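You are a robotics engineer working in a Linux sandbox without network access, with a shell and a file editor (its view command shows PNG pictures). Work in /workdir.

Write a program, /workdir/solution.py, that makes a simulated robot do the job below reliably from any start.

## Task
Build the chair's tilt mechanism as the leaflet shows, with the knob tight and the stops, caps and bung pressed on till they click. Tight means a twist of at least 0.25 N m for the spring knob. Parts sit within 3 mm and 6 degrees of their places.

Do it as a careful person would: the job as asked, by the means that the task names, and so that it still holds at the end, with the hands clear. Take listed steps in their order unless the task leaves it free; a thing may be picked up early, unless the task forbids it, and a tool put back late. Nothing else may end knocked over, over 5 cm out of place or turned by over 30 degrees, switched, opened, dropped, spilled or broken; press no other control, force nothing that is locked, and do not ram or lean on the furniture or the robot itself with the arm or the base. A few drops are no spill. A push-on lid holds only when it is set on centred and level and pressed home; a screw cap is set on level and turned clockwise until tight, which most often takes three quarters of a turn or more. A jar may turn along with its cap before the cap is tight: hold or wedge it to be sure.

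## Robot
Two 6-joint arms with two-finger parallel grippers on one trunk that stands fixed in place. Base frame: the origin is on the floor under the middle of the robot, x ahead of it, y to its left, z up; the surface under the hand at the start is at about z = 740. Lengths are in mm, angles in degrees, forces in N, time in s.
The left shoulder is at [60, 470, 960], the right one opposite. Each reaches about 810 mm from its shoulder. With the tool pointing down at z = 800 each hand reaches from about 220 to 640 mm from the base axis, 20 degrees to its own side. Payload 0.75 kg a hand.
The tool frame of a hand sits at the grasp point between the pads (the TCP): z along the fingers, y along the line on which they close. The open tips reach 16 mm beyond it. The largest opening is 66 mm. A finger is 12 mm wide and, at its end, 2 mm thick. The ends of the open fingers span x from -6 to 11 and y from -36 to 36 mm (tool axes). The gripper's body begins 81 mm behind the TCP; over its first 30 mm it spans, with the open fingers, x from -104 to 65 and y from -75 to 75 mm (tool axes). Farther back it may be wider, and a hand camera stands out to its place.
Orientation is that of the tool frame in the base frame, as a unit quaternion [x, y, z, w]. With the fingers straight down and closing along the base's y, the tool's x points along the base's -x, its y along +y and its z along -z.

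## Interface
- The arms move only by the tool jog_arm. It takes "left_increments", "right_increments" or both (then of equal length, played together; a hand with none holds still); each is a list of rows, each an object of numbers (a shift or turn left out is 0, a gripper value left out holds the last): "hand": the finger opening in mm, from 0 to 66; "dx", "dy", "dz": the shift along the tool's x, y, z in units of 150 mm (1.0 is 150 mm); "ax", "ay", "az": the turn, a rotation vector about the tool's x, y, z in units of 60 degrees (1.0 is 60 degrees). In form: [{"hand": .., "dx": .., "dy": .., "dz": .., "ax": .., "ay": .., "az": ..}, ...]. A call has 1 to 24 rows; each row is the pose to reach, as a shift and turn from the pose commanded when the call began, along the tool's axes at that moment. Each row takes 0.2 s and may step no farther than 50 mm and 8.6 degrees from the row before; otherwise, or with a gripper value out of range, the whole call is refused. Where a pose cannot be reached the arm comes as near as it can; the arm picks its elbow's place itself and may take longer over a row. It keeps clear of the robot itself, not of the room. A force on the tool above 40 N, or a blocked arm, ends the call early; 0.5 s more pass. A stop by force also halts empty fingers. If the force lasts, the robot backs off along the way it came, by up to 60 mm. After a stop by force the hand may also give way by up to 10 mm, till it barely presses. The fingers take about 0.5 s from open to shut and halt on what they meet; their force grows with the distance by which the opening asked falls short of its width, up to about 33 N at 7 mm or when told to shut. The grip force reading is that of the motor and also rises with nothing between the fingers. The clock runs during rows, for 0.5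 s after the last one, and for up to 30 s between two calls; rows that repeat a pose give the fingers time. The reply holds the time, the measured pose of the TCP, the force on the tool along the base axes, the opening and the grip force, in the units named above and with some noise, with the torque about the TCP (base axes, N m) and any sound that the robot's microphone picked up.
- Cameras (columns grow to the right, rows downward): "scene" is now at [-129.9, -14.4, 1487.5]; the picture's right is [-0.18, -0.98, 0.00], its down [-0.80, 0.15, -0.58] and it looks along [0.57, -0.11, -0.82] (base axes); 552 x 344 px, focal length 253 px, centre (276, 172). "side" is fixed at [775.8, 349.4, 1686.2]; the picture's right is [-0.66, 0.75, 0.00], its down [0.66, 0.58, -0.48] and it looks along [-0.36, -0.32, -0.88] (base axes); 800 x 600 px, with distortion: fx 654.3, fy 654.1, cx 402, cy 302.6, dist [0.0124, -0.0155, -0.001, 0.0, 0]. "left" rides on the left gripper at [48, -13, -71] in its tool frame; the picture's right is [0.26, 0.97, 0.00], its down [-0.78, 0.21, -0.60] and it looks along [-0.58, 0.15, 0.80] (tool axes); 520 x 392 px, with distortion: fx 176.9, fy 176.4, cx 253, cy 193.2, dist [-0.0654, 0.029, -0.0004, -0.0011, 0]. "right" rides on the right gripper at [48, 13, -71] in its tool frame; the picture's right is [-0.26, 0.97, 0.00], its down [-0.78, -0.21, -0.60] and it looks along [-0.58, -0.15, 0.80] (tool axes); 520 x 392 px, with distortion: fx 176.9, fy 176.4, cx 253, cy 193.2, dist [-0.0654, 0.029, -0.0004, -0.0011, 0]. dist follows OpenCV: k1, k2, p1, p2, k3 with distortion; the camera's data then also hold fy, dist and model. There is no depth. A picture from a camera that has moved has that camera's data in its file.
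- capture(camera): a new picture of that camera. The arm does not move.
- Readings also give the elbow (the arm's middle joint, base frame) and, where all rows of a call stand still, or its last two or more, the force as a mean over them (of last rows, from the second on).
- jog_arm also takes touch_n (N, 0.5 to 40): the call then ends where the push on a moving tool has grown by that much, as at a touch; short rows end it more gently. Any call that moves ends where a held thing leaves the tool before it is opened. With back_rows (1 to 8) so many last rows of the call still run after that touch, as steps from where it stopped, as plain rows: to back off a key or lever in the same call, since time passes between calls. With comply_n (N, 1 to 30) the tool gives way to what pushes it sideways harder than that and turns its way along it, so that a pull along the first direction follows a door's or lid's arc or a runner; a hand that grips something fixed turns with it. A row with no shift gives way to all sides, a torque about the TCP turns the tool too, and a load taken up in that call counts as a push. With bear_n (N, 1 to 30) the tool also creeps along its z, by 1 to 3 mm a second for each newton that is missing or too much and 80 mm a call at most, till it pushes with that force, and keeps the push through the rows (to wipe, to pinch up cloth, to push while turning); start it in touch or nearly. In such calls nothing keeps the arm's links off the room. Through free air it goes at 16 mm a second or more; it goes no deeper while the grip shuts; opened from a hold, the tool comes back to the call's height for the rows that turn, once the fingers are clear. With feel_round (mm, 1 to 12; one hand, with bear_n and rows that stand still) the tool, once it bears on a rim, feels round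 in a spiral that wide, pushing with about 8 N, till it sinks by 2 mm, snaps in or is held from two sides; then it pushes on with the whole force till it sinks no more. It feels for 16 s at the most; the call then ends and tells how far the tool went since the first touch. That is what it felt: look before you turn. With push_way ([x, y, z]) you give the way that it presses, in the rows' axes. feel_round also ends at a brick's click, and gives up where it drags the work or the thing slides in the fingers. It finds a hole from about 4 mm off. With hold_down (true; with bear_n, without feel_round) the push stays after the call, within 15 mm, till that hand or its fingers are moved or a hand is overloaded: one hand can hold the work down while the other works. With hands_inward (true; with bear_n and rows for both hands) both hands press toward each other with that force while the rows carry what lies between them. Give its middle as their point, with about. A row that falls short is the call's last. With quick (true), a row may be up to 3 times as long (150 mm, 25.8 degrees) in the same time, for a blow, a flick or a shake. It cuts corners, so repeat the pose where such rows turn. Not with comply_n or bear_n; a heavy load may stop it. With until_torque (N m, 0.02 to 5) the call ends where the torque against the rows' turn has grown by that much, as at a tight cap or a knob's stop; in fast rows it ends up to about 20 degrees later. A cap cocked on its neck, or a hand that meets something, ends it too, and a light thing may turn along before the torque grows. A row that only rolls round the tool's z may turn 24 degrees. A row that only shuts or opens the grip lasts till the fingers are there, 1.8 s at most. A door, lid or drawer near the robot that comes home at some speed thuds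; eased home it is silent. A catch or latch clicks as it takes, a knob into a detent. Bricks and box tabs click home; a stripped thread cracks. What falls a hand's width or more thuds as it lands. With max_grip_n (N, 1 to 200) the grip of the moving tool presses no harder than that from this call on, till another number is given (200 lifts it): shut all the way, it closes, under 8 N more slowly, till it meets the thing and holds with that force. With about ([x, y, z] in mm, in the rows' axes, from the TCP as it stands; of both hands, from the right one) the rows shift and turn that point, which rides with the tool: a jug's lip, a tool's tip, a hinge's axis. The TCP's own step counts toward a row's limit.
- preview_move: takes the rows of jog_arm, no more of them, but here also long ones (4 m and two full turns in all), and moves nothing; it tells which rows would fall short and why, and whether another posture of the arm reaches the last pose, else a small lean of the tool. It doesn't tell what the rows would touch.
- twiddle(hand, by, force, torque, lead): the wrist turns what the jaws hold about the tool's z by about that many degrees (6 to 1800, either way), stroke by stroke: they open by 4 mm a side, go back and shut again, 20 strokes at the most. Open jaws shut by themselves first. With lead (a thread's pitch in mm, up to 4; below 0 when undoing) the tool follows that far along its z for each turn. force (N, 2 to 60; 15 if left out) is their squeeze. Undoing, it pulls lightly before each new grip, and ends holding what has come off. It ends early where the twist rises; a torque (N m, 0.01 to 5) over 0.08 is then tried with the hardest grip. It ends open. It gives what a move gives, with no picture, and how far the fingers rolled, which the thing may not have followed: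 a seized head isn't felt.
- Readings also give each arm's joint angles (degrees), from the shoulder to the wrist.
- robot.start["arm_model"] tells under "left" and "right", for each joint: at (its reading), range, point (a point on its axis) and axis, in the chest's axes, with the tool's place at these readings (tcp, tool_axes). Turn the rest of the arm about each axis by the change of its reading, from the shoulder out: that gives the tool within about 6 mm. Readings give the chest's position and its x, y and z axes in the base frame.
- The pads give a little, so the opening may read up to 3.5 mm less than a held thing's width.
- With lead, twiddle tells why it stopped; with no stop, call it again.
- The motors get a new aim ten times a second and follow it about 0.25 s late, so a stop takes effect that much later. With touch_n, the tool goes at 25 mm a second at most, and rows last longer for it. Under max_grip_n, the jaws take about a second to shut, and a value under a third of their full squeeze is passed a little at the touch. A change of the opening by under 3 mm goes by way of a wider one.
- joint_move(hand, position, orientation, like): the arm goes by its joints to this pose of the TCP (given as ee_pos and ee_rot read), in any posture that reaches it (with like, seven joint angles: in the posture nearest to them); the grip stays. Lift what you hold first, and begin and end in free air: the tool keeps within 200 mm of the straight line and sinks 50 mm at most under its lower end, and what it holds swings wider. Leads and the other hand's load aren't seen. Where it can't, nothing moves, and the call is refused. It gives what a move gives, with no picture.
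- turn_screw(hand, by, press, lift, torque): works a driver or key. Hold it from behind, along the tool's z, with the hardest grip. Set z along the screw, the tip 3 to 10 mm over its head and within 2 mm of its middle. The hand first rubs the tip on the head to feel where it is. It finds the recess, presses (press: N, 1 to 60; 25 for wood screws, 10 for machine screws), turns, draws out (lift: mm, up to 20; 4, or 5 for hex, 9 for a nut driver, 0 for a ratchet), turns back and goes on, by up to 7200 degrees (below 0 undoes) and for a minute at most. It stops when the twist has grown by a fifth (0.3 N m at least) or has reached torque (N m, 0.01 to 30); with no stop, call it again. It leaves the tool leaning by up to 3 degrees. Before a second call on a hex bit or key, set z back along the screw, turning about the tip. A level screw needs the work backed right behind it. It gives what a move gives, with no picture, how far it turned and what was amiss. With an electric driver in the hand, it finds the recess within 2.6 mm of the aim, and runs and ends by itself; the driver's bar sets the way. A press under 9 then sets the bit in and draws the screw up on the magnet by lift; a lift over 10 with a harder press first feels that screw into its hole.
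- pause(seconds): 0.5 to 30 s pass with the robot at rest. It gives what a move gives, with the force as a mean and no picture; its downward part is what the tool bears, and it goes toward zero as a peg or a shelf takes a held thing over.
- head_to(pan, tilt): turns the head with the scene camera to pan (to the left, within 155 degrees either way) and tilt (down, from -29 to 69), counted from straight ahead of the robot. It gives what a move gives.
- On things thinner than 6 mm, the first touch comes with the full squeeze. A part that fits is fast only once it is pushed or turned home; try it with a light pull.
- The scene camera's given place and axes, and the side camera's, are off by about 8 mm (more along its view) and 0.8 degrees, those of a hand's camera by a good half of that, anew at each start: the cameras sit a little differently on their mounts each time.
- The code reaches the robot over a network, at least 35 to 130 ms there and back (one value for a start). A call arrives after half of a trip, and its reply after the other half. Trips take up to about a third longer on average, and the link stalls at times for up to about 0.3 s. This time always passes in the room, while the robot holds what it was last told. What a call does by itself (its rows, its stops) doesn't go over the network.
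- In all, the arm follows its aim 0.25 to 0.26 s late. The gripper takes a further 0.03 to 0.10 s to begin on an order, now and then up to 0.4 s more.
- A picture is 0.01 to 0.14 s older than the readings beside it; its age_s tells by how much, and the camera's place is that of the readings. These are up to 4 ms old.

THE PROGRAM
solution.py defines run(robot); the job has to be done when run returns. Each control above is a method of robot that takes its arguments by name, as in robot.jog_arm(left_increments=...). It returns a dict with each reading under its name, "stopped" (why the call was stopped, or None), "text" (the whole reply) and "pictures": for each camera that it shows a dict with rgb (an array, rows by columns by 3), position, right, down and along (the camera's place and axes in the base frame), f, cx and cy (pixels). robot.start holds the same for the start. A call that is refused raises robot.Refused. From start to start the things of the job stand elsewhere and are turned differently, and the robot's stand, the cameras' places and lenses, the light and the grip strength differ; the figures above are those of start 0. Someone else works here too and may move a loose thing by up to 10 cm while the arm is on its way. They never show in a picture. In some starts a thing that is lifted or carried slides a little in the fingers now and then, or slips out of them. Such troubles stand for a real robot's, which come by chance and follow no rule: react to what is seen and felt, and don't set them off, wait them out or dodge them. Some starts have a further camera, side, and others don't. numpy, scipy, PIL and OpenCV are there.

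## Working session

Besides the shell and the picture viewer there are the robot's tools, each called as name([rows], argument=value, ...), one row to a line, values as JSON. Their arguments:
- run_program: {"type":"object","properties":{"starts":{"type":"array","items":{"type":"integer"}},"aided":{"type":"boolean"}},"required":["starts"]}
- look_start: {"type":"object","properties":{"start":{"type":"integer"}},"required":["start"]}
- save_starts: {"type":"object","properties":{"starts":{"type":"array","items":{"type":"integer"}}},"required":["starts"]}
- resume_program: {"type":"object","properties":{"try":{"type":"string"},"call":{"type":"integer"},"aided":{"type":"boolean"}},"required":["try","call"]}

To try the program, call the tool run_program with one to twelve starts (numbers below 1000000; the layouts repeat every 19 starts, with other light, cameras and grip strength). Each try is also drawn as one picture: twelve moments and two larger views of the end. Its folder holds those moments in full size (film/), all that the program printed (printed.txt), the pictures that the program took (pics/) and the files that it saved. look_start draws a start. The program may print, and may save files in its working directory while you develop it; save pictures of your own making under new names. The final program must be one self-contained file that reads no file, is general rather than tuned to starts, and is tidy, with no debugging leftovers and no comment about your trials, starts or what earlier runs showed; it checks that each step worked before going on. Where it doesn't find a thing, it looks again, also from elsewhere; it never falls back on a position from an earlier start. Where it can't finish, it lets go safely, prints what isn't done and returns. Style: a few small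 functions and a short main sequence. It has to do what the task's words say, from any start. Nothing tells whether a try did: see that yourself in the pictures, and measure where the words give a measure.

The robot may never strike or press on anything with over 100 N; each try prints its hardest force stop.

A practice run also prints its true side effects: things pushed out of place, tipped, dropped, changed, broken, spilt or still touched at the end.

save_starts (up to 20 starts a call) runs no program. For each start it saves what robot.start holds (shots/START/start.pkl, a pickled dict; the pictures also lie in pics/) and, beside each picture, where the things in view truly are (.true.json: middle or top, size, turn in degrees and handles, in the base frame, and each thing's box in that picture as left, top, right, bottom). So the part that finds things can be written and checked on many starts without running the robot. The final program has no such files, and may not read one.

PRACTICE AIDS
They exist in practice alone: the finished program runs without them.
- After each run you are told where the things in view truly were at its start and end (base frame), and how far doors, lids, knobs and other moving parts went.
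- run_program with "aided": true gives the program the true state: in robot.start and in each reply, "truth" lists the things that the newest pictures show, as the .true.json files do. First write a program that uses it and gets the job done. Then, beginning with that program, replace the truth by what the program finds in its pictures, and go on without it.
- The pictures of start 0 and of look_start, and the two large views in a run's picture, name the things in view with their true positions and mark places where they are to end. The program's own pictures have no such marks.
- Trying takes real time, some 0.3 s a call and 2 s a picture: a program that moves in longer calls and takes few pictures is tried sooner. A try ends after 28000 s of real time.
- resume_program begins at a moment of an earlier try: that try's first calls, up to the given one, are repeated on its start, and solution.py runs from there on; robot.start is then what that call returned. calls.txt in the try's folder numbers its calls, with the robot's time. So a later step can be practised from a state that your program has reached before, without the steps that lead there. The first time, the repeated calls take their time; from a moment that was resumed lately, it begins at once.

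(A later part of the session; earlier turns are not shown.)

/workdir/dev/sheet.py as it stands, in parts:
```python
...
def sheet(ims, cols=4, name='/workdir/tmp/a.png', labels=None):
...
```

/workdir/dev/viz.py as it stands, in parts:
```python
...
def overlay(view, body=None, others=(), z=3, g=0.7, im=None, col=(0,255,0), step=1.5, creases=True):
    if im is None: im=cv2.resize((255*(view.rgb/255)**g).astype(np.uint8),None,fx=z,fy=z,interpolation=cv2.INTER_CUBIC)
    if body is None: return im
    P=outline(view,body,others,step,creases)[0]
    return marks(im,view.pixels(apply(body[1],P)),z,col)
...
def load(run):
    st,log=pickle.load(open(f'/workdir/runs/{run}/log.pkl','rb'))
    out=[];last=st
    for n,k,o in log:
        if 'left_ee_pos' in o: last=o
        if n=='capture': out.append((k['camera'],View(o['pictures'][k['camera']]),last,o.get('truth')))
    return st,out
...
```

```bash
cd /workdir; cat dev/edge.py dev/fing.py dev/kin.py dev/bundle.py dev/viz.py dev/sheet.py
```

```text
from geo import *

HUES = {"yellow": (0.13, -1.3), "red": (1.35, 0.0), "blue": (-0.7, 0.6), "orange": (0.85, -0.75),
        "green": (-1.0, -0.45), "brass": (0.3, -1.2)}


def look_of(view, paint):
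    """A map that is high where the picture has this paint."""
    if paint not in view.maps:
        if "rgb" not in view.maps:
            small = view.rgb[::4, ::4].reshape(-1, 3) + 4
            grey = small[(np.ptp(np.log(small), axis=1) < 0.3) & (small.mean(1) > 70)]
            white = np.median(grey / grey[:, 1:2], axis=0) if len(grey) > 200 else np.ones(3)
            view.maps["rgb"] = np.log(cv2.GaussianBlur(view.rgb, (0, 0), 0.6) / white + 8).astype(np.float32)
        r, g, b = cv2.split(view.maps["rgb"])
        tint = np.hypot(r - g, b - g)
        if paint == "":
            out = 0 * g
        elif paint in ("dark", "finger"):
            out = -np.maximum(g, r)
        elif paint in ("steel", "white"):
            out = 0.5 * b - 1.5 * tint
        else:
            along = unit(HUES[paint])
            u, v = (r - g) * along[0] + (b - g) * along[1], (r - g) * along[1] - (b - g) * along[0]
            out = np.clip(u - np.abs(v), 0, 1.5)
        view.maps[paint] = out.astype(np.float32)
    return view.maps[paint]


def sample(image, pixels):
    p = pixels.astype(np.float32)
    return cv2.remap(image, p[..., 0], p[..., 1], cv2.INTER_LINEAR, borderMode=cv2.BORDER_REPLICATE)


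def outline(view, body, others=(), step=2.5, creases=False):
    """The body's visible edges between unlike paints: points in its own frame, normals, paints."""
    solids, T = body
    rows = []
    for s in solids:
        e = s.edges(inv(T @ s.place)[:3, 3], step)
        rows.append(np.c_[apply(s.place, e[:, :3]), e[:, 3:] @ s.place[:3, :3].T])
    rows = np.vstack(rows)
    P = apply(T, rows[:, :3])
    uv = view.pixels(P)
    keep = (P[:, 2] > 15) & view.inside(uv, 4)
    rows, P, uv = rows[keep], P[keep], uv[keep]
    along = unit(view.pixels(P + 0.05 * rows[:, 3:] @ T[:3, :3].T) - uv)
    normal = np.c_[along[:, 1], -along[:, 0]]
    offsets = np.array([-2.0, -0.15, 0.15, 2.0])[:, None, None]
    depth, paint, face = (a.reshape(4, -1) for a in
                          cast([body, *others], view.rays(uv + offsets * normal).reshape(-1, 3)))
    far = np.linalg.norm(P, axis=1)
    keep = (depth[1:3].max(0) > far - 1.0) & (np.abs(depth[1:3].min(0) - far) < 4)
    keep &= (paint[1] != paint[2]) | (creases & (face[1] != face[2]))
    keep &= (paint[0] == paint[1]) & (paint[2] == paint[3]) & ~np.any(paint == "veil", axis=0)
    return rows[keep, :3], normal[keep], paint[1, keep], paint[2, keep]


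def contrast(view, pixels, behind, ahead):
    """For rows of pixels across edges: how much more each looks like the paint behind than the one ahead."""
    out = np.zeros(pixels.shape[:2], np.float32)
    for paints, sign in ((behind, 1), (ahead, -1)):
        for paint in set(paints):
            out[paints == paint] += sign * sample(look_of(view, paint), pixels[paints == paint])
    return out


def find_edges(view, uv, normal, behind, ahead, reach):
    """How far along its normal each edge lies in the picture, and how clear it is."""
    s = np.arange(-reach - 2, reach + 2.1, 0.5)
    pixels = uv[:, None] + s[:, None] * normal[:, None]
    level = contrast(view, pixels, behind, ahead)
    fall = level[:, 2:-6] - level[:, 6:-2]
    same = behind == ahead
    if same.any():
        level = sample(look_of(view, "dark"), pixels[same])
        fall[same] = np.abs(level[:, 2:-6] - level[:, 6:-2])
    best = (np.sqrt(np.maximum(fall, 0)) * np.exp(-0.5 * (s[4:-4] / (1.2 * reach)) ** 2)).argmax(1)
    rows = np.arange(len(uv))
    shift = s[4:-4][best]
    for _ in range(2):
        colours = sample(view.rgb, uv[:, None] + (shift[:, None] + np.arange(-4, 5) * 0.4)[..., None] * normal[:, None])
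        jump = colours[:, 0] - colours[:, -1]
        share = np.einsum("nsc,nc->ns", colours - colours[:, -1:], jump) / ((jump ** 2).sum(1)[:, None] + 1e-6)
        shift = shift + np.clip((np.clip(share, -0.2, 1.2).sum(1) - 4.5) * 0.4, -0.6, 0.6)
    clear = np.clip((fall[rows, best] - 0.06) / 0.2, 0, 1) * np.clip(np.linalg.norm(jump, axis=1) / 25, 0, 1)
    return shift, clear


def fit(scenes, spread, reaches=(8, 5, 3, 2), start=None, step=2.5, creases=False):
    """Moves models onto their edges in pictures.

    A scene is (view, solids, pose in the camera as a function of the unknowns, other bodies
    as such a function). The unknowns are expected at zero within their spread. Returns them,
    their covariance, and for each scene the count of edge points that fit and of all.
    """
    spread = np.asarray(spread, float)
    x = np.zeros(len(spread)) if start is None else np.array(start, float)
    for reach in reaches:
        found = []
        for view, solids, where, others in scenes:
            P, normal, behind, ahead = outline(view, (solids, where(x)), others(x), step, creases)
            uv = view.pixels(apply(where(x), P))
            shift, clear = find_edges(view, uv, normal, behind, ahead, reach) if len(P) else (uv[:, 0], uv[:, 0])
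            found.append((view, where, P, normal, uv + shift[:, None] * normal, clear))

        def misses(x):
            return np.concatenate([((view.pixels(apply(where(x), P)) - goal) * normal).sum(1)
                                   for view, where, P, normal, goal, _ in found])

        clear = np.concatenate([f[-1] for f in found])
        r = misses(x)
        J = np.column_stack([(misses(x + d) - r) / 0.01 for d in 0.01 * np.eye(len(x))])
        for scale in np.geomspace(reach, max(0.45, reach / 6), 6):
            w = clear / (1 + (r / scale) ** 2) ** 2 / max(0.7, scale) ** 2
            information = J.T @ (w[:, None] * J) + np.diag(spread ** -2)
            x = x - np.linalg.solve(information, J.T @ (w * r) + x / spread ** 2)
            r = misses(x)
    good = np.split((np.abs(r) < 1) & (clear > 0.2), np.cumsum([len(f[2]) for f in found])[:-1])
    fit.last = found, r, w
    return x, np.linalg.inv(information), [(int(g.sum()), len(g)) for g in good]
from edge import *
def nominal(h):
    s=1 if h=='left' else -1
    return pose((48,-13*s,-71),Rotation.from_matrix(np.array([[.2565*s,.9665,0],[-.775,.2058*s,-.597],[-.577,.153*s,.802]]).T).as_matrix())
def finger(side, paint):
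    wedge = [(x, y, 16) for x in (8.5, -1.6) for y in (0, 0.3)] + [(x, y, -36) for x in (19.9, -17.4) for y in (3.9, 21.4)]
    root = [(x, y, z) for y in (4, 24.5) for x, z in ((20, -36), (-17.4, -36), (27, -56), (21, -80), (-22, -80), (-22, -52))]
    return [Block(np.multiply(wedge, (1, side, 1)), paint), Block(np.multiply(root, (1, side, 1)), "veil"),
            Rod(13.5, 4.5 * side, 24.5 * side, "veil", (14.8, 0, -51.2), Y)]
F=[finger(s,'veil') for s in(-1,1)]
def jaws(T,gap): return [(f,T@pose((0,s*gap/2,0))) for f,s in zip(F,(-1,1))]
from geo import *
JOINTS = [0, 1, 3, 4, 5, 6]
class Chain:
    def __init__(self, start, hand):
        m = start["arm_model"][hand]
        chest = np.array(start["chest position"])
        self.at = np.array(m["at"])[JOINTS]
        self.range = np.array(m["range"])[JOINTS]
        self.points = np.array(m["point"])[JOINTS] + chest
        self.axes = unit(np.array(m["axis"])[JOINTS])
        self.tool = pose(m["tcp"] + chest, Rotation.from_matrix(np.transpose(m["tool_axes"])).as_matrix())
    def place(self, q):
        turns = Rotation.from_rotvec(self.axes * (q - self.at)[:, None], degrees=True).as_matrix()
        R, p, axes, points = np.eye(3), np.zeros(3), [], []
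        for step, axis, point in zip(turns, self.axes, self.points):
            axes.append(R @ axis); points.append(R @ point + p)
            R, p = R @ step, p + R @ (point - step @ point)
        T = pose(p, R) @ self.tool
        return T, np.vstack([np.radians(np.cross(axes, T[:3, 3] - points)).T, np.transpose(axes)])
    def solve(self, T, q):
        q = np.array(q, float)
        for _ in range(40):
            now, J = self.place(q)
            miss = np.r_[T[:3, 3] - now[:3, 3], Rotation.from_matrix(T[:3, :3] @ now[:3, :3].T).as_rotvec(degrees=True)]
            if np.abs(miss).max() < 0.003: break
            step = np.linalg.solve(J.T @ J + 1e-4 * np.eye(6), J.T @ miss)
            q += step * min(1, 20 / np.abs(step).max())
        return q, np.abs(miss).max()
from viz import *
from fing import *
from scipy.optimize import least_squares
def carry(S0,S1,P):
    """move edge points P of solids S0 to the same places on solids S1"""
    out=P.copy();best=np.full(len(P),1e9)
    for a,b in zip(S0,S1):
        q=apply(inv(a.place),P)
        if isinstance(a,Rod):
            t=q[:,2]/a.length;r=np.hypot(q[:,0],q[:,1]);ra=a.radii[0]+t*(a.radii[1]-a.radii[0]);rb=b.radii[0]+t*(b.radii[1]-b.radii[0])
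            d=np.abs(r-ra)+np.maximum(0,np.abs(t-.5)-.5)*a.length
            n=apply(b.place,np.c_[q[:,:2]*(rb/np.maximum(r,1e-9))[:,None],t*b.length])
        else:
            lo,hi=a.corners.min(0),a.corners.max(0);t=(q-lo)/(hi-lo);e=np.sort(np.minimum(np.abs(q-lo),np.abs(q-hi)),1)
            d=e[:,1]+np.maximum(0,np.abs(t-.5)-.5).max(1)*50
            n=b.corners.min(0)+t*np.ptp(b.corners,axis=0)
        m=d<best;out[m]=n[m];best[m]=d[m]
    return out
def bundle(model,g,free,obs,reaches=(4,3,2,2),creases=True,gs=5,step=2):
    """obs: list of [view,T,others,spread]; the poses are refined in place"""
    g=dict(g)
    for reach in reaches:
        S=model(**g);A=np.zeros((len(free),)*2);b=np.zeros(len(free));keep=[];st=[]
        SS=[model(**{**g,k:g[k]+.02}) for k in free]
        for o in obs:
            view,T,others,spread=o[:4]
            P,n,be,ah=outline(view,(S,T),others,step,creases);uv=view.pixels(apply(T,P))
            if len(P)<5: keep.append(None);continue
            sh,cl=find_edges(view,uv,n,be,ah,reach);r=-sh
            Jg=np.column_stack([((view.pixels(apply(T,carry(S,s1,P)))-uv)*n).sum(1)/.02 for s1 in SS])
            Jx=np.column_stack([((view.pixels(apply(T@to_pose(d),P))-uv)*n).sum(1)/.01 for d in .01*np.eye(6)])
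            keep.append([o,Jg,Jx,r,cl,np.zeros(6)])
        dg=np.zeros(len(free))
        for sc in np.geomspace(reach,.5,6):
            A=np.eye(len(free))/gs**2;b=np.zeros(len(free));back=[]
            for k in keep:
                if k is None: continue
                o,Jg,Jx,r,cl,dx=k;e=r+Jg@dg+Jx@dx;w=cl/(1+(e/sc)**2)**2
                H=np.linalg.inv(Jx.T@(w[:,None]*Jx)+np.diag(1/np.array(o[3],float)**2));B=Jg.T@(w[:,None]*Jx)
                A+=Jg.T@(w[:,None]*Jg)-B@H@B.T;b+=Jg.T@(w*r)-B@H@(Jx.T@(w*r));back.append((k,H,B,Jx.T@(w*r)))
            dg=-np.linalg.solve(A,b)
            for k,H,B,c in back: k[5]=-H@(c+B.T@dg)
        for k in keep:
            if k: k[0][1]=k[0][1]@to_pose(k[5]);st.append(np.abs(k[3]+k[1]@dg+k[2]@k[5])[k[4]>.3])
        for k,d in zip(free,dg): g[k]+=d
    sd=np.sqrt(np.diag(np.linalg.inv(A)))
    print(' '.join(f'{k}={g[k]:.2f}({s:.2f})' for k,s in zip(free,sd)),'| median',np.median(np.concatenate(st)).round(2))
    return g
from edge import *
import pickle
from sheet import sheet, gam
np.set_printoptions(precision=2, suppress=True, linewidth=200)
def overlay(view, body=None, others=(), z=3, g=0.7, im=None, col=(0,255,0), step=1.5, creases=True):
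    if im is None: im=cv2.resize((255*(view.rgb/255)**g).astype(np.uint8),None,fx=z,fy=z,interpolation=cv2.INTER_CUBIC)
    if body is None: return im
    P=outline(view,body,others,step,creases)[0]
    return marks(im,view.pixels(apply(body[1],P)),z,col)
def marks(im,uv,z,col,r=12):
    for p in uv: cv2.circle(im,tuple(np.round(((p+0.5)*z-0.5)*16).astype(int)),r,col,-1,cv2.LINE_AA,4)
    return im
def load(run):
    st,log=pickle.load(open(f'/workdir/runs/{run}/log.pkl','rb'))
    out=[];last=st
    for n,k,o in log:
        if 'left_ee_pos' in o: last=o
        if n=='capture': out.append((k['camera'],View(o['pictures'][k['camera']]),last,o.get('truth')))
    return st,out
def tool(r,h): return pose(r[h+'_ee_pos'],Rotation.from_quat(r[h+'_ee_rot']).as_matrix())
def tpose(t,z=None):
    c=list(t['centre']); 
    if z is not None: c[2]=z
    return pose(c,turn(Z,t['yaw']))
import sys, pickle, numpy as np, cv2
def pics(run):
    st,log=pickle.load(open(f'/workdir/runs/{run}/log.pkl','rb'))
    return [list(o['pictures'].values())[0] for n,k,o in log if n=='capture']
def sheet(ims, cols=4, name='/workdir/tmp/a.png', labels=None):
    H=max(i.shape[0] for i in ims);W=max(i.shape[1] for i in ims)
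    rows=(len(ims)+cols-1)//cols
    S=np.zeros((rows*H,cols*W,3),np.uint8)
    for j,i in enumerate(ims):
        i=np.ascontiguousarray(i).copy()
        if labels is not None: cv2.putText(i,str(labels[j]),(4,18),0,0.6,(0,255,255),2)
        S[j//cols*H:j//cols*H+i.shape[0],j%cols*W:j%cols*W+i.shape[1]]=i
    cv2.imwrite(name,S[...,::-1])
def gam(im,g=0.6): return (255*(im/255.)**g).astype(np.uint8)
```

```bash
cd /workdir; cat dev/t9.py dev/t12.py dev/t11.py dev/t4.py tmp/truth.py; ls start0/pics runs/002_start0 runs/002_start0/pics; cat solution.py | tail -40
```

```text
from bundle import *
g,obs=pickle.load(open('obs2.pkl','rb'))
g.update(qx=12,qy=90,pr=2.5,ph=11,s0=58,sh=92,t=4,br=8.3,ch=1.0)
def plate(t,hx,hy,hr,px,py,qx,qy,pr,ph,cx0,cx1,cr,cw,cz,cy,sy,sr,sh,br,bh,s0,ch):
    S=[box((-75,75),(-110,110),(0,t),'dark')]
    S+=[Rod(hr,0,t,None,(a*hx,b*hy,0)) for a in(-1,1) for b in (-1,1)]
    S+=[Rod(pr,ph-.3,ph,'steel',p) for p in((-px,py,0),(px,py,0),(qx,qy,0))]
    for a in(-1,1): S+=[box((a*cx0,a*cx1),(cy-cw,cy+cw),(t,bh),'dark'),Rod(cr,a*cx0,a*cx1,'dark',(0,cy,cz),X),Rod(br,a*cx0,a*cx1,None,(0,cy,cz),X)]
    S+=[Rod(sr-.2,t,s0,'veil',(0,sy,0)),Rod(sr,s0,sh-ch,'steel',(0,sy,0)),Rod((sr,sr-ch),sh-ch,sh,'steel',(0,sy,0))]
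    return S
if __name__=='__main__':
  for i in range(2): g=bundle(plate,g,[k for k in g if k not in('ch',)],obs,(4,3,2,2,2))
  S=plate(**g);pickle.dump((g,obs),open('obs3.pkl','wb'))
  M=pickle.load(open('mounts.pkl','rb'));st,V=load('003_start15');W=pose((410,-15,740),turn(Z,-90))
  for o in obs:
    h,v,r,_=V[o[4]];Tt=tool(r,h);tr=W@inv(o[1])@inv(M['15',h])
    print(o[4],h,tr[:3,3]-Tt[:3,3],Rotation.from_matrix(tr[:3,:3]@Tt[:3,:3].T).as_rotvec(degrees=True),np.array(r[h+'_joint angles'])[[0,1,3,4,5,6]])
from bundle import *
M=pickle.load(open('mounts.pkl','rb'));st,V=load('003_start15');CAM=pickle.load(open('cam15.pkl','rb'))
def rocker(w,y0,y1,y2,zb,zt,ft,fb,br,bw,sy,sr,si,sh,hy,hr,ly,lz,lw,pr):
    # origin on the pivot axis; y toward the stud end
    return [box((-w,w),(y0,y1),(zb,zt),'steel'),box((-w,w),(10,y2),(fb,ft),'steel'),Rod(br,-bw,bw,'steel',axis=X),Rod(sr,zt,sh,'steel',(0,sy,0)),
            Rod(si,zt,sh,None,(0,sy,0)),Rod(hr,fb,ft,None,(0,hy,0)),box((-w,w),(ly-lw,ly+lw),(lz-lw,lz+lw),None),Rod(pr,-bw,bw,None,axis=X)]
gr=dict(w=28,y0=-76,y1=-13,y2=110,zb=-14,zt=14,ft=-4,fb=-14,br=13,bw=30,sy=-48,sr=18,si=14,sh=36,hy=56,hr=6,ly=-50,lz=0,lw=4.5,pr=5.3)
if __name__=='__main__':
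    W=pose((549,329-17,774),turn(Z,-1));S=rocker(**gr)
    sheet([overlay(V[i][1],(S,inv(CAM[i])@W),jaws(inv(M['15','left']),66),3)[:700,250:1270] for i in(27,28,29,31)],2)
from bundle import *
from kin import *
g,obs=pickle.load(open('obs3.pkl','rb'))
M=pickle.load(open('mounts.pkl','rb'));st,V=load('003_start15');W=pose((410,-15,740.6),turn(Z,-90))
CAL={}
for h in('right','left'):
    ch=Chain(st,h);D=[]
    for o in obs:
        hh,v,r,_=V[o[4]]
        if hh==h: D.append((ch.solve(tool(r,h),np.array(r[h+'_joint angles'])[JOINTS])[0],W@inv(o[1])@inv(M['15',h])))
    def res(x):
        out=np.array([to_vector(inv(T)@pose(x[6:9])@ch.place(q+x[:6])[0]) for q,T in D])
        return np.r_[(out*[1,1,1,3,3,3]).ravel(),x/([3]*6+[5]*3)*.5]
    CAL[h]=(ch,least_squares(res,np.zeros(9),loss='soft_l1').x);print(CAL[h][1])
CAM={}
for i in range(27,66):
    h,v,r,_=V[i];ch,x=CAL[h];q=ch.solve(v.place@inv(nominal(h)),np.array(r[h+'_joint angles'])[JOINTS])[0]
    CAM[i]=pose(x[6:9])@ch.place(q+x[:6])[0]@M['15',h]
pickle.dump(CAM,open('cam15.pkl','wb'))
from viz import *
from scipy.optimize import least_squares
def mount(h):
    s=1 if h=='left' else -1
    return pose((48,-13*s,-71),Rotation.from_matrix(np.array([[.2565*s,.9665,0],[-.775,.2058*s,-.597],[-.577,.153*s,.802]]).T).as_matrix())
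# silhouette lines of a finger: tip front, tip back, back root, outer front start/end
g0=dict(ax=5,dx=-3,ex=-20,ey=3,ty=1.0,cx=14,cy=17)
names=list(g0)
def lines(g,gap,s):
    A=np.array([g['ax'],0,16]);D=np.array([g['dx'],0,16]);E=np.array([g['ex'],g['ey'],-40]);A2=np.array([g['ax'],g['ty'],16]);C=np.array([g['cx'],g['cy'],-20])
    f=lambda p:(p+[0,gap/2,0])*[1,s,1]
    L=[(A,D,np.linspace(.3,.7,4)),(D,E,np.linspace(.06,.85,22)),(A2,C,np.linspace(.08,.7,18))]
    if gap<40: L=L[2:]
    return np.vstack([f(a)+np.outer(t,f(b)-f(a)) for a,b,t in L]),np.vstack([np.tile(unit(f(b)-f(a)),(len(t),1)) for a,b,t in L]),f(np.array([0,6,-12.]))
def pts(g,gap,view,T):
    P=[];N=[]
    for s in(-1,1):
        p,t,c=lines(g,gap,s);uv=view.pixels(apply(T,p));a=unit(view.pixels(apply(T,p+.05*t))-uv);n=np.c_[a[:,1],-a[:,0]]
        n*=np.sign(((uv-view.pixels(apply(T,c)))*n).sum(1))[:,None];P.append(uv);N.append(n)
    return np.vstack(P),np.vstack(N)
sets=[]
for r in('004_start2','004_start5','004_start7','004_start15'):
    st,V=load(r)
    for h,o in(('left',0),('right',4)): sets.append((h,[(V[o+i][1],gap) for i,gap in((0,66),(1,45),(3,0))]))
for i in range(19):
    if i in(2,5,7,15):continue
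    s=pickle.load(open(f'/workdir/shots/{i}/start.pkl','rb'))
    for h in('left','right'): sets.append((h,[(View(s['pictures'][h]),66)]))
def cam(h,x): return inv(pose(x[:3])@mount(h)@to_pose(np.r_[0,0,0,x[3:]]))
xs=np.zeros((len(sets),6));g=dict(g0)
for k,(h,obs) in enumerate(sets):
    view,gap=obs[0];D=cv2.GaussianBlur(np.clip(look_of(view,'dark'),-4.7,-4),(0,0),1.5);best=-9
    for d in np.array(np.meshgrid(*[np.arange(-12,13,1.5)]*3)).reshape(3,-1).T[::1]:
        if k==0 or True:
            if 'Pn' not in globals(): Pn=np.vstack([lines(g,66,s)[0] for s in(-1,1)])
            if d[0]==-12 and d[1]==-12 and d[2]==-12: uv0,n=pts(g,66,view,cam(h,np.zeros(6)));T=cam(h,np.zeros(6))
            uv=view.pixels(apply(T,Pn-d));sc=(sample(D,(uv-3*n)[None])-sample(D,(uv+3*n)[None])).mean()
            if sc>best: best=sc;xs[k,:3]=d
for reach in(8,6,4,3,2):
    F=[]
    for k,(h,obs) in enumerate(sets):
        for view,gap in obs:
            uv,n=pts(g,gap,view,cam(h,xs[k]));sh,cl=find_edges(view,uv,n,np.full(len(uv),'dark'),np.full(len(uv),''),reach);F.append((k,h,view,gap,uv+sh[:,None]*n,n,cl))
    def res(v):
        gg=dict(zip(names,v[:7]));x=v[7:].reshape(-1,6);L={gap:np.vstack([lines(gg,gap,s)[0] for s in(-1,1)]) for gap in(66,45,0)}
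        r=[((view.pixels(apply(cam(h,x[k]),L[gap]))-goal)*n).sum(1)*cl for k,h,view,gap,goal,n,cl in F]
        return np.concatenate(r+[(x/[10,10,10,1.2,1.2,1.2]).ravel()*.7])
    v0=np.r_[[g[n] for n in names],xs.ravel()]
    from scipy.sparse import lil_matrix
    S=lil_matrix((len(res(v0)),len(v0)));i=0
    for f in F: S[i:i+len(f[4]),:7]=1;S[i:i+len(f[4]),7+6*f[0]:13+6*f[0]]=1;i+=len(f[4])
    for j in range(xs.size): S[i+j,7+j]=1
    o=least_squares(res,v0,loss='cauchy',f_scale=max(.4,reach/4),jac_sparsity=S,max_nfev=25,x_scale='jac')
    g=dict(zip(names,o.x[:7]));xs=o.x[7:].reshape(-1,6);print({k:round(v,2) for k,v in g.items()},np.median(np.abs(o.fun)),(np.abs(o.fun)>1).mean())
print(xs[:8]);print(xs.mean(0),xs.std(0),np.abs(xs).max(0))
pickle.dump((g,xs),open('fing.pkl','wb'))
ims=[]
for k in(0,1,4,7):
    h,obs=sets[k]
    for view,gap in obs: ims.append(marks(overlay(view,z=2,g=.5),pts(g,gap,view,cam(h,xs[k]))[0],2,(0,255,0))[200:600,200:850])
sheet(ims,3)
import json,glob
def truth(i):
    T=[]
    for f in glob.glob(f'/workdir/shots/{i}/pics/*.true.json'):
        for t in json.load(open(f))['things']:
            if not any(t['name']==u['name'] and t['centre']==u['centre'] for u in T): T.append(t)
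    return T
if __name__=='__main__':
    A={i:truth(i) for i in range(19)}
    names=sorted({t['name'] for T in A.values() for t in T})
    for n in names:
        print(n)
        for i in range(19):
            print('  ',i,' | '.join(f"{[int(c) for c in t['centre']]} y{int(t['yaw'])} t{t['tilt']} z{[int(c) for c in t['foot_top_z']]}" for t in A[i] if t['name']==n))
runs/002_start0:
calls.txt
film
film.png
log.pkl
pics
printed.txt
solution.py

runs/002_start0/pics:
000_left.json
000_left.png
000_right.json
000_right.png
000_scene.json
000_scene.png
000_side.json
000_side.png
002_left.json
002_left.png
004_left.json
004_left.png
006_left.json
006_left.png
009_left.json
009_left.png
011_left.json
011_left.png
013_left.json
013_left.png
017_right.json
017_right.png
019_right.json
019_right.png
021_right.json
021_right.png
023_right.json
023_right.png
026_right.json
026_right.png
028_right.json
028_right.png
030_right.json
030_right.png
032_right.json
032_right.png
035_right.json
035_right.png

start0/pics:
000_left.json
000_left.png
000_right.json
000_right.png
000_scene.json
000_scene.png
000_side.json
000_side.png
        p0, R0 = b.pose(h)
        rv = Rot.from_matrix(R0.T@R).as_rotvec()
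        if np.degrees(np.linalg.norm(rv)) < 170: break
        b.rel(h, [0, 0, 0], rv/2)
    o = b.go(h, p, R, grip, **k)
    if 'out of reach' in o['text'] or o['stopped']: print('!!', p, o['stopped'], [l for l in o['text'].split('\n') if 'reach' in l])
    return o
def thing(b, name, near=None):
    L = [t for t in b.r.start['truth'] if t['name'] == name]
    if near is not None: L.sort(key=lambda t: np.linalg.norm(np.array(t['centre'][:2])-near[:2]))
    return L[0]

def run(robot):
    b = Bot(robot)
    c = np.array(thing(b, 'cheek plate')['centre'])
    home = {'left': [400, 330, 1000], 'right': [400, -330, 1000]}
    for h in home: goto(b, h, home[h], outward(h, home[h], 0))
    for h in home:
        p = np.array([620, 560 if h == 'left' else -560, 900.])
        goto(b, h, p, outward(h, p, 25))
        for g in (66, 45, 22, 0):
            o = b.rel(h, [0,0,0], [0,0,0], grip=g, hold=2)
            print(g, o[h+'_finger_gap'])
            b.cap(h)
        goto(b, h, home[h], outward(h, home[h], 0), grip=66)
    if abs(c[1]+15) < 1:
        h = 'right'
        p = np.array([c[0]-20, c[1]-10, 880.])
        goto(b, h, p, outward(h, p, 15, 60), hold=2)
        for ax in range(3):
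            for s in [2]*6+[-2]*12+[2]*6:
                d = np.zeros(3); d[ax] = s
                o = b.rel(h, d, [0,0,0], hold=1)
            
        for ax in range(3):
            for s in [8, 8, -8, -8, -8, -8, 8, 8]:
                d = np.zeros(3); d[ax] = s
                o = b.rel(h, d, [0,0,0], hold=1)
                b.cap(h)
    b.save()
```

View /workdir/start0/pics/000_side.png

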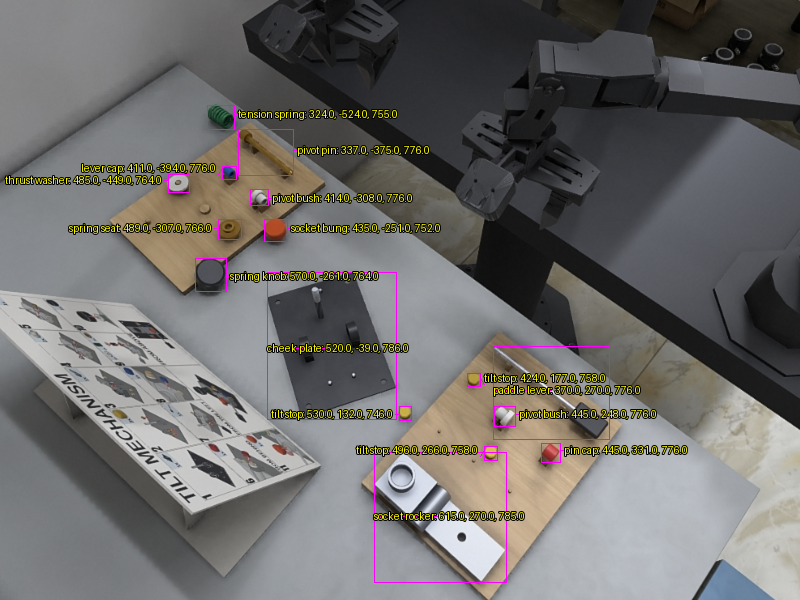

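```bash
cd /workdir/dev; cat > t13.py <<'E'
from viz import *
st,V=load('003_start15')
ims=[overlay(V[i][1],z=2,g=.8)[20:480,250:790] for i in range(27,39)]
sheet(ims,3,'/workdir/tmp/a.png',list(range(27,39)))
ims=[overlay(V[i][1],z=3,g=.8)[130:560,500:1020] for i in range(39,51)]
sheet(ims,3,'/workdir/tmp/b.png',list(range(39,51)))
ims=[overlay(V[i][1],z=3,g=.8)[130:500,500:1020] for i in range(51,66)]
sheet(ims,3,'/workdir/tmp/c.png',list(range(51,66)))
E
python t13.py
```

```text
(no output)
```

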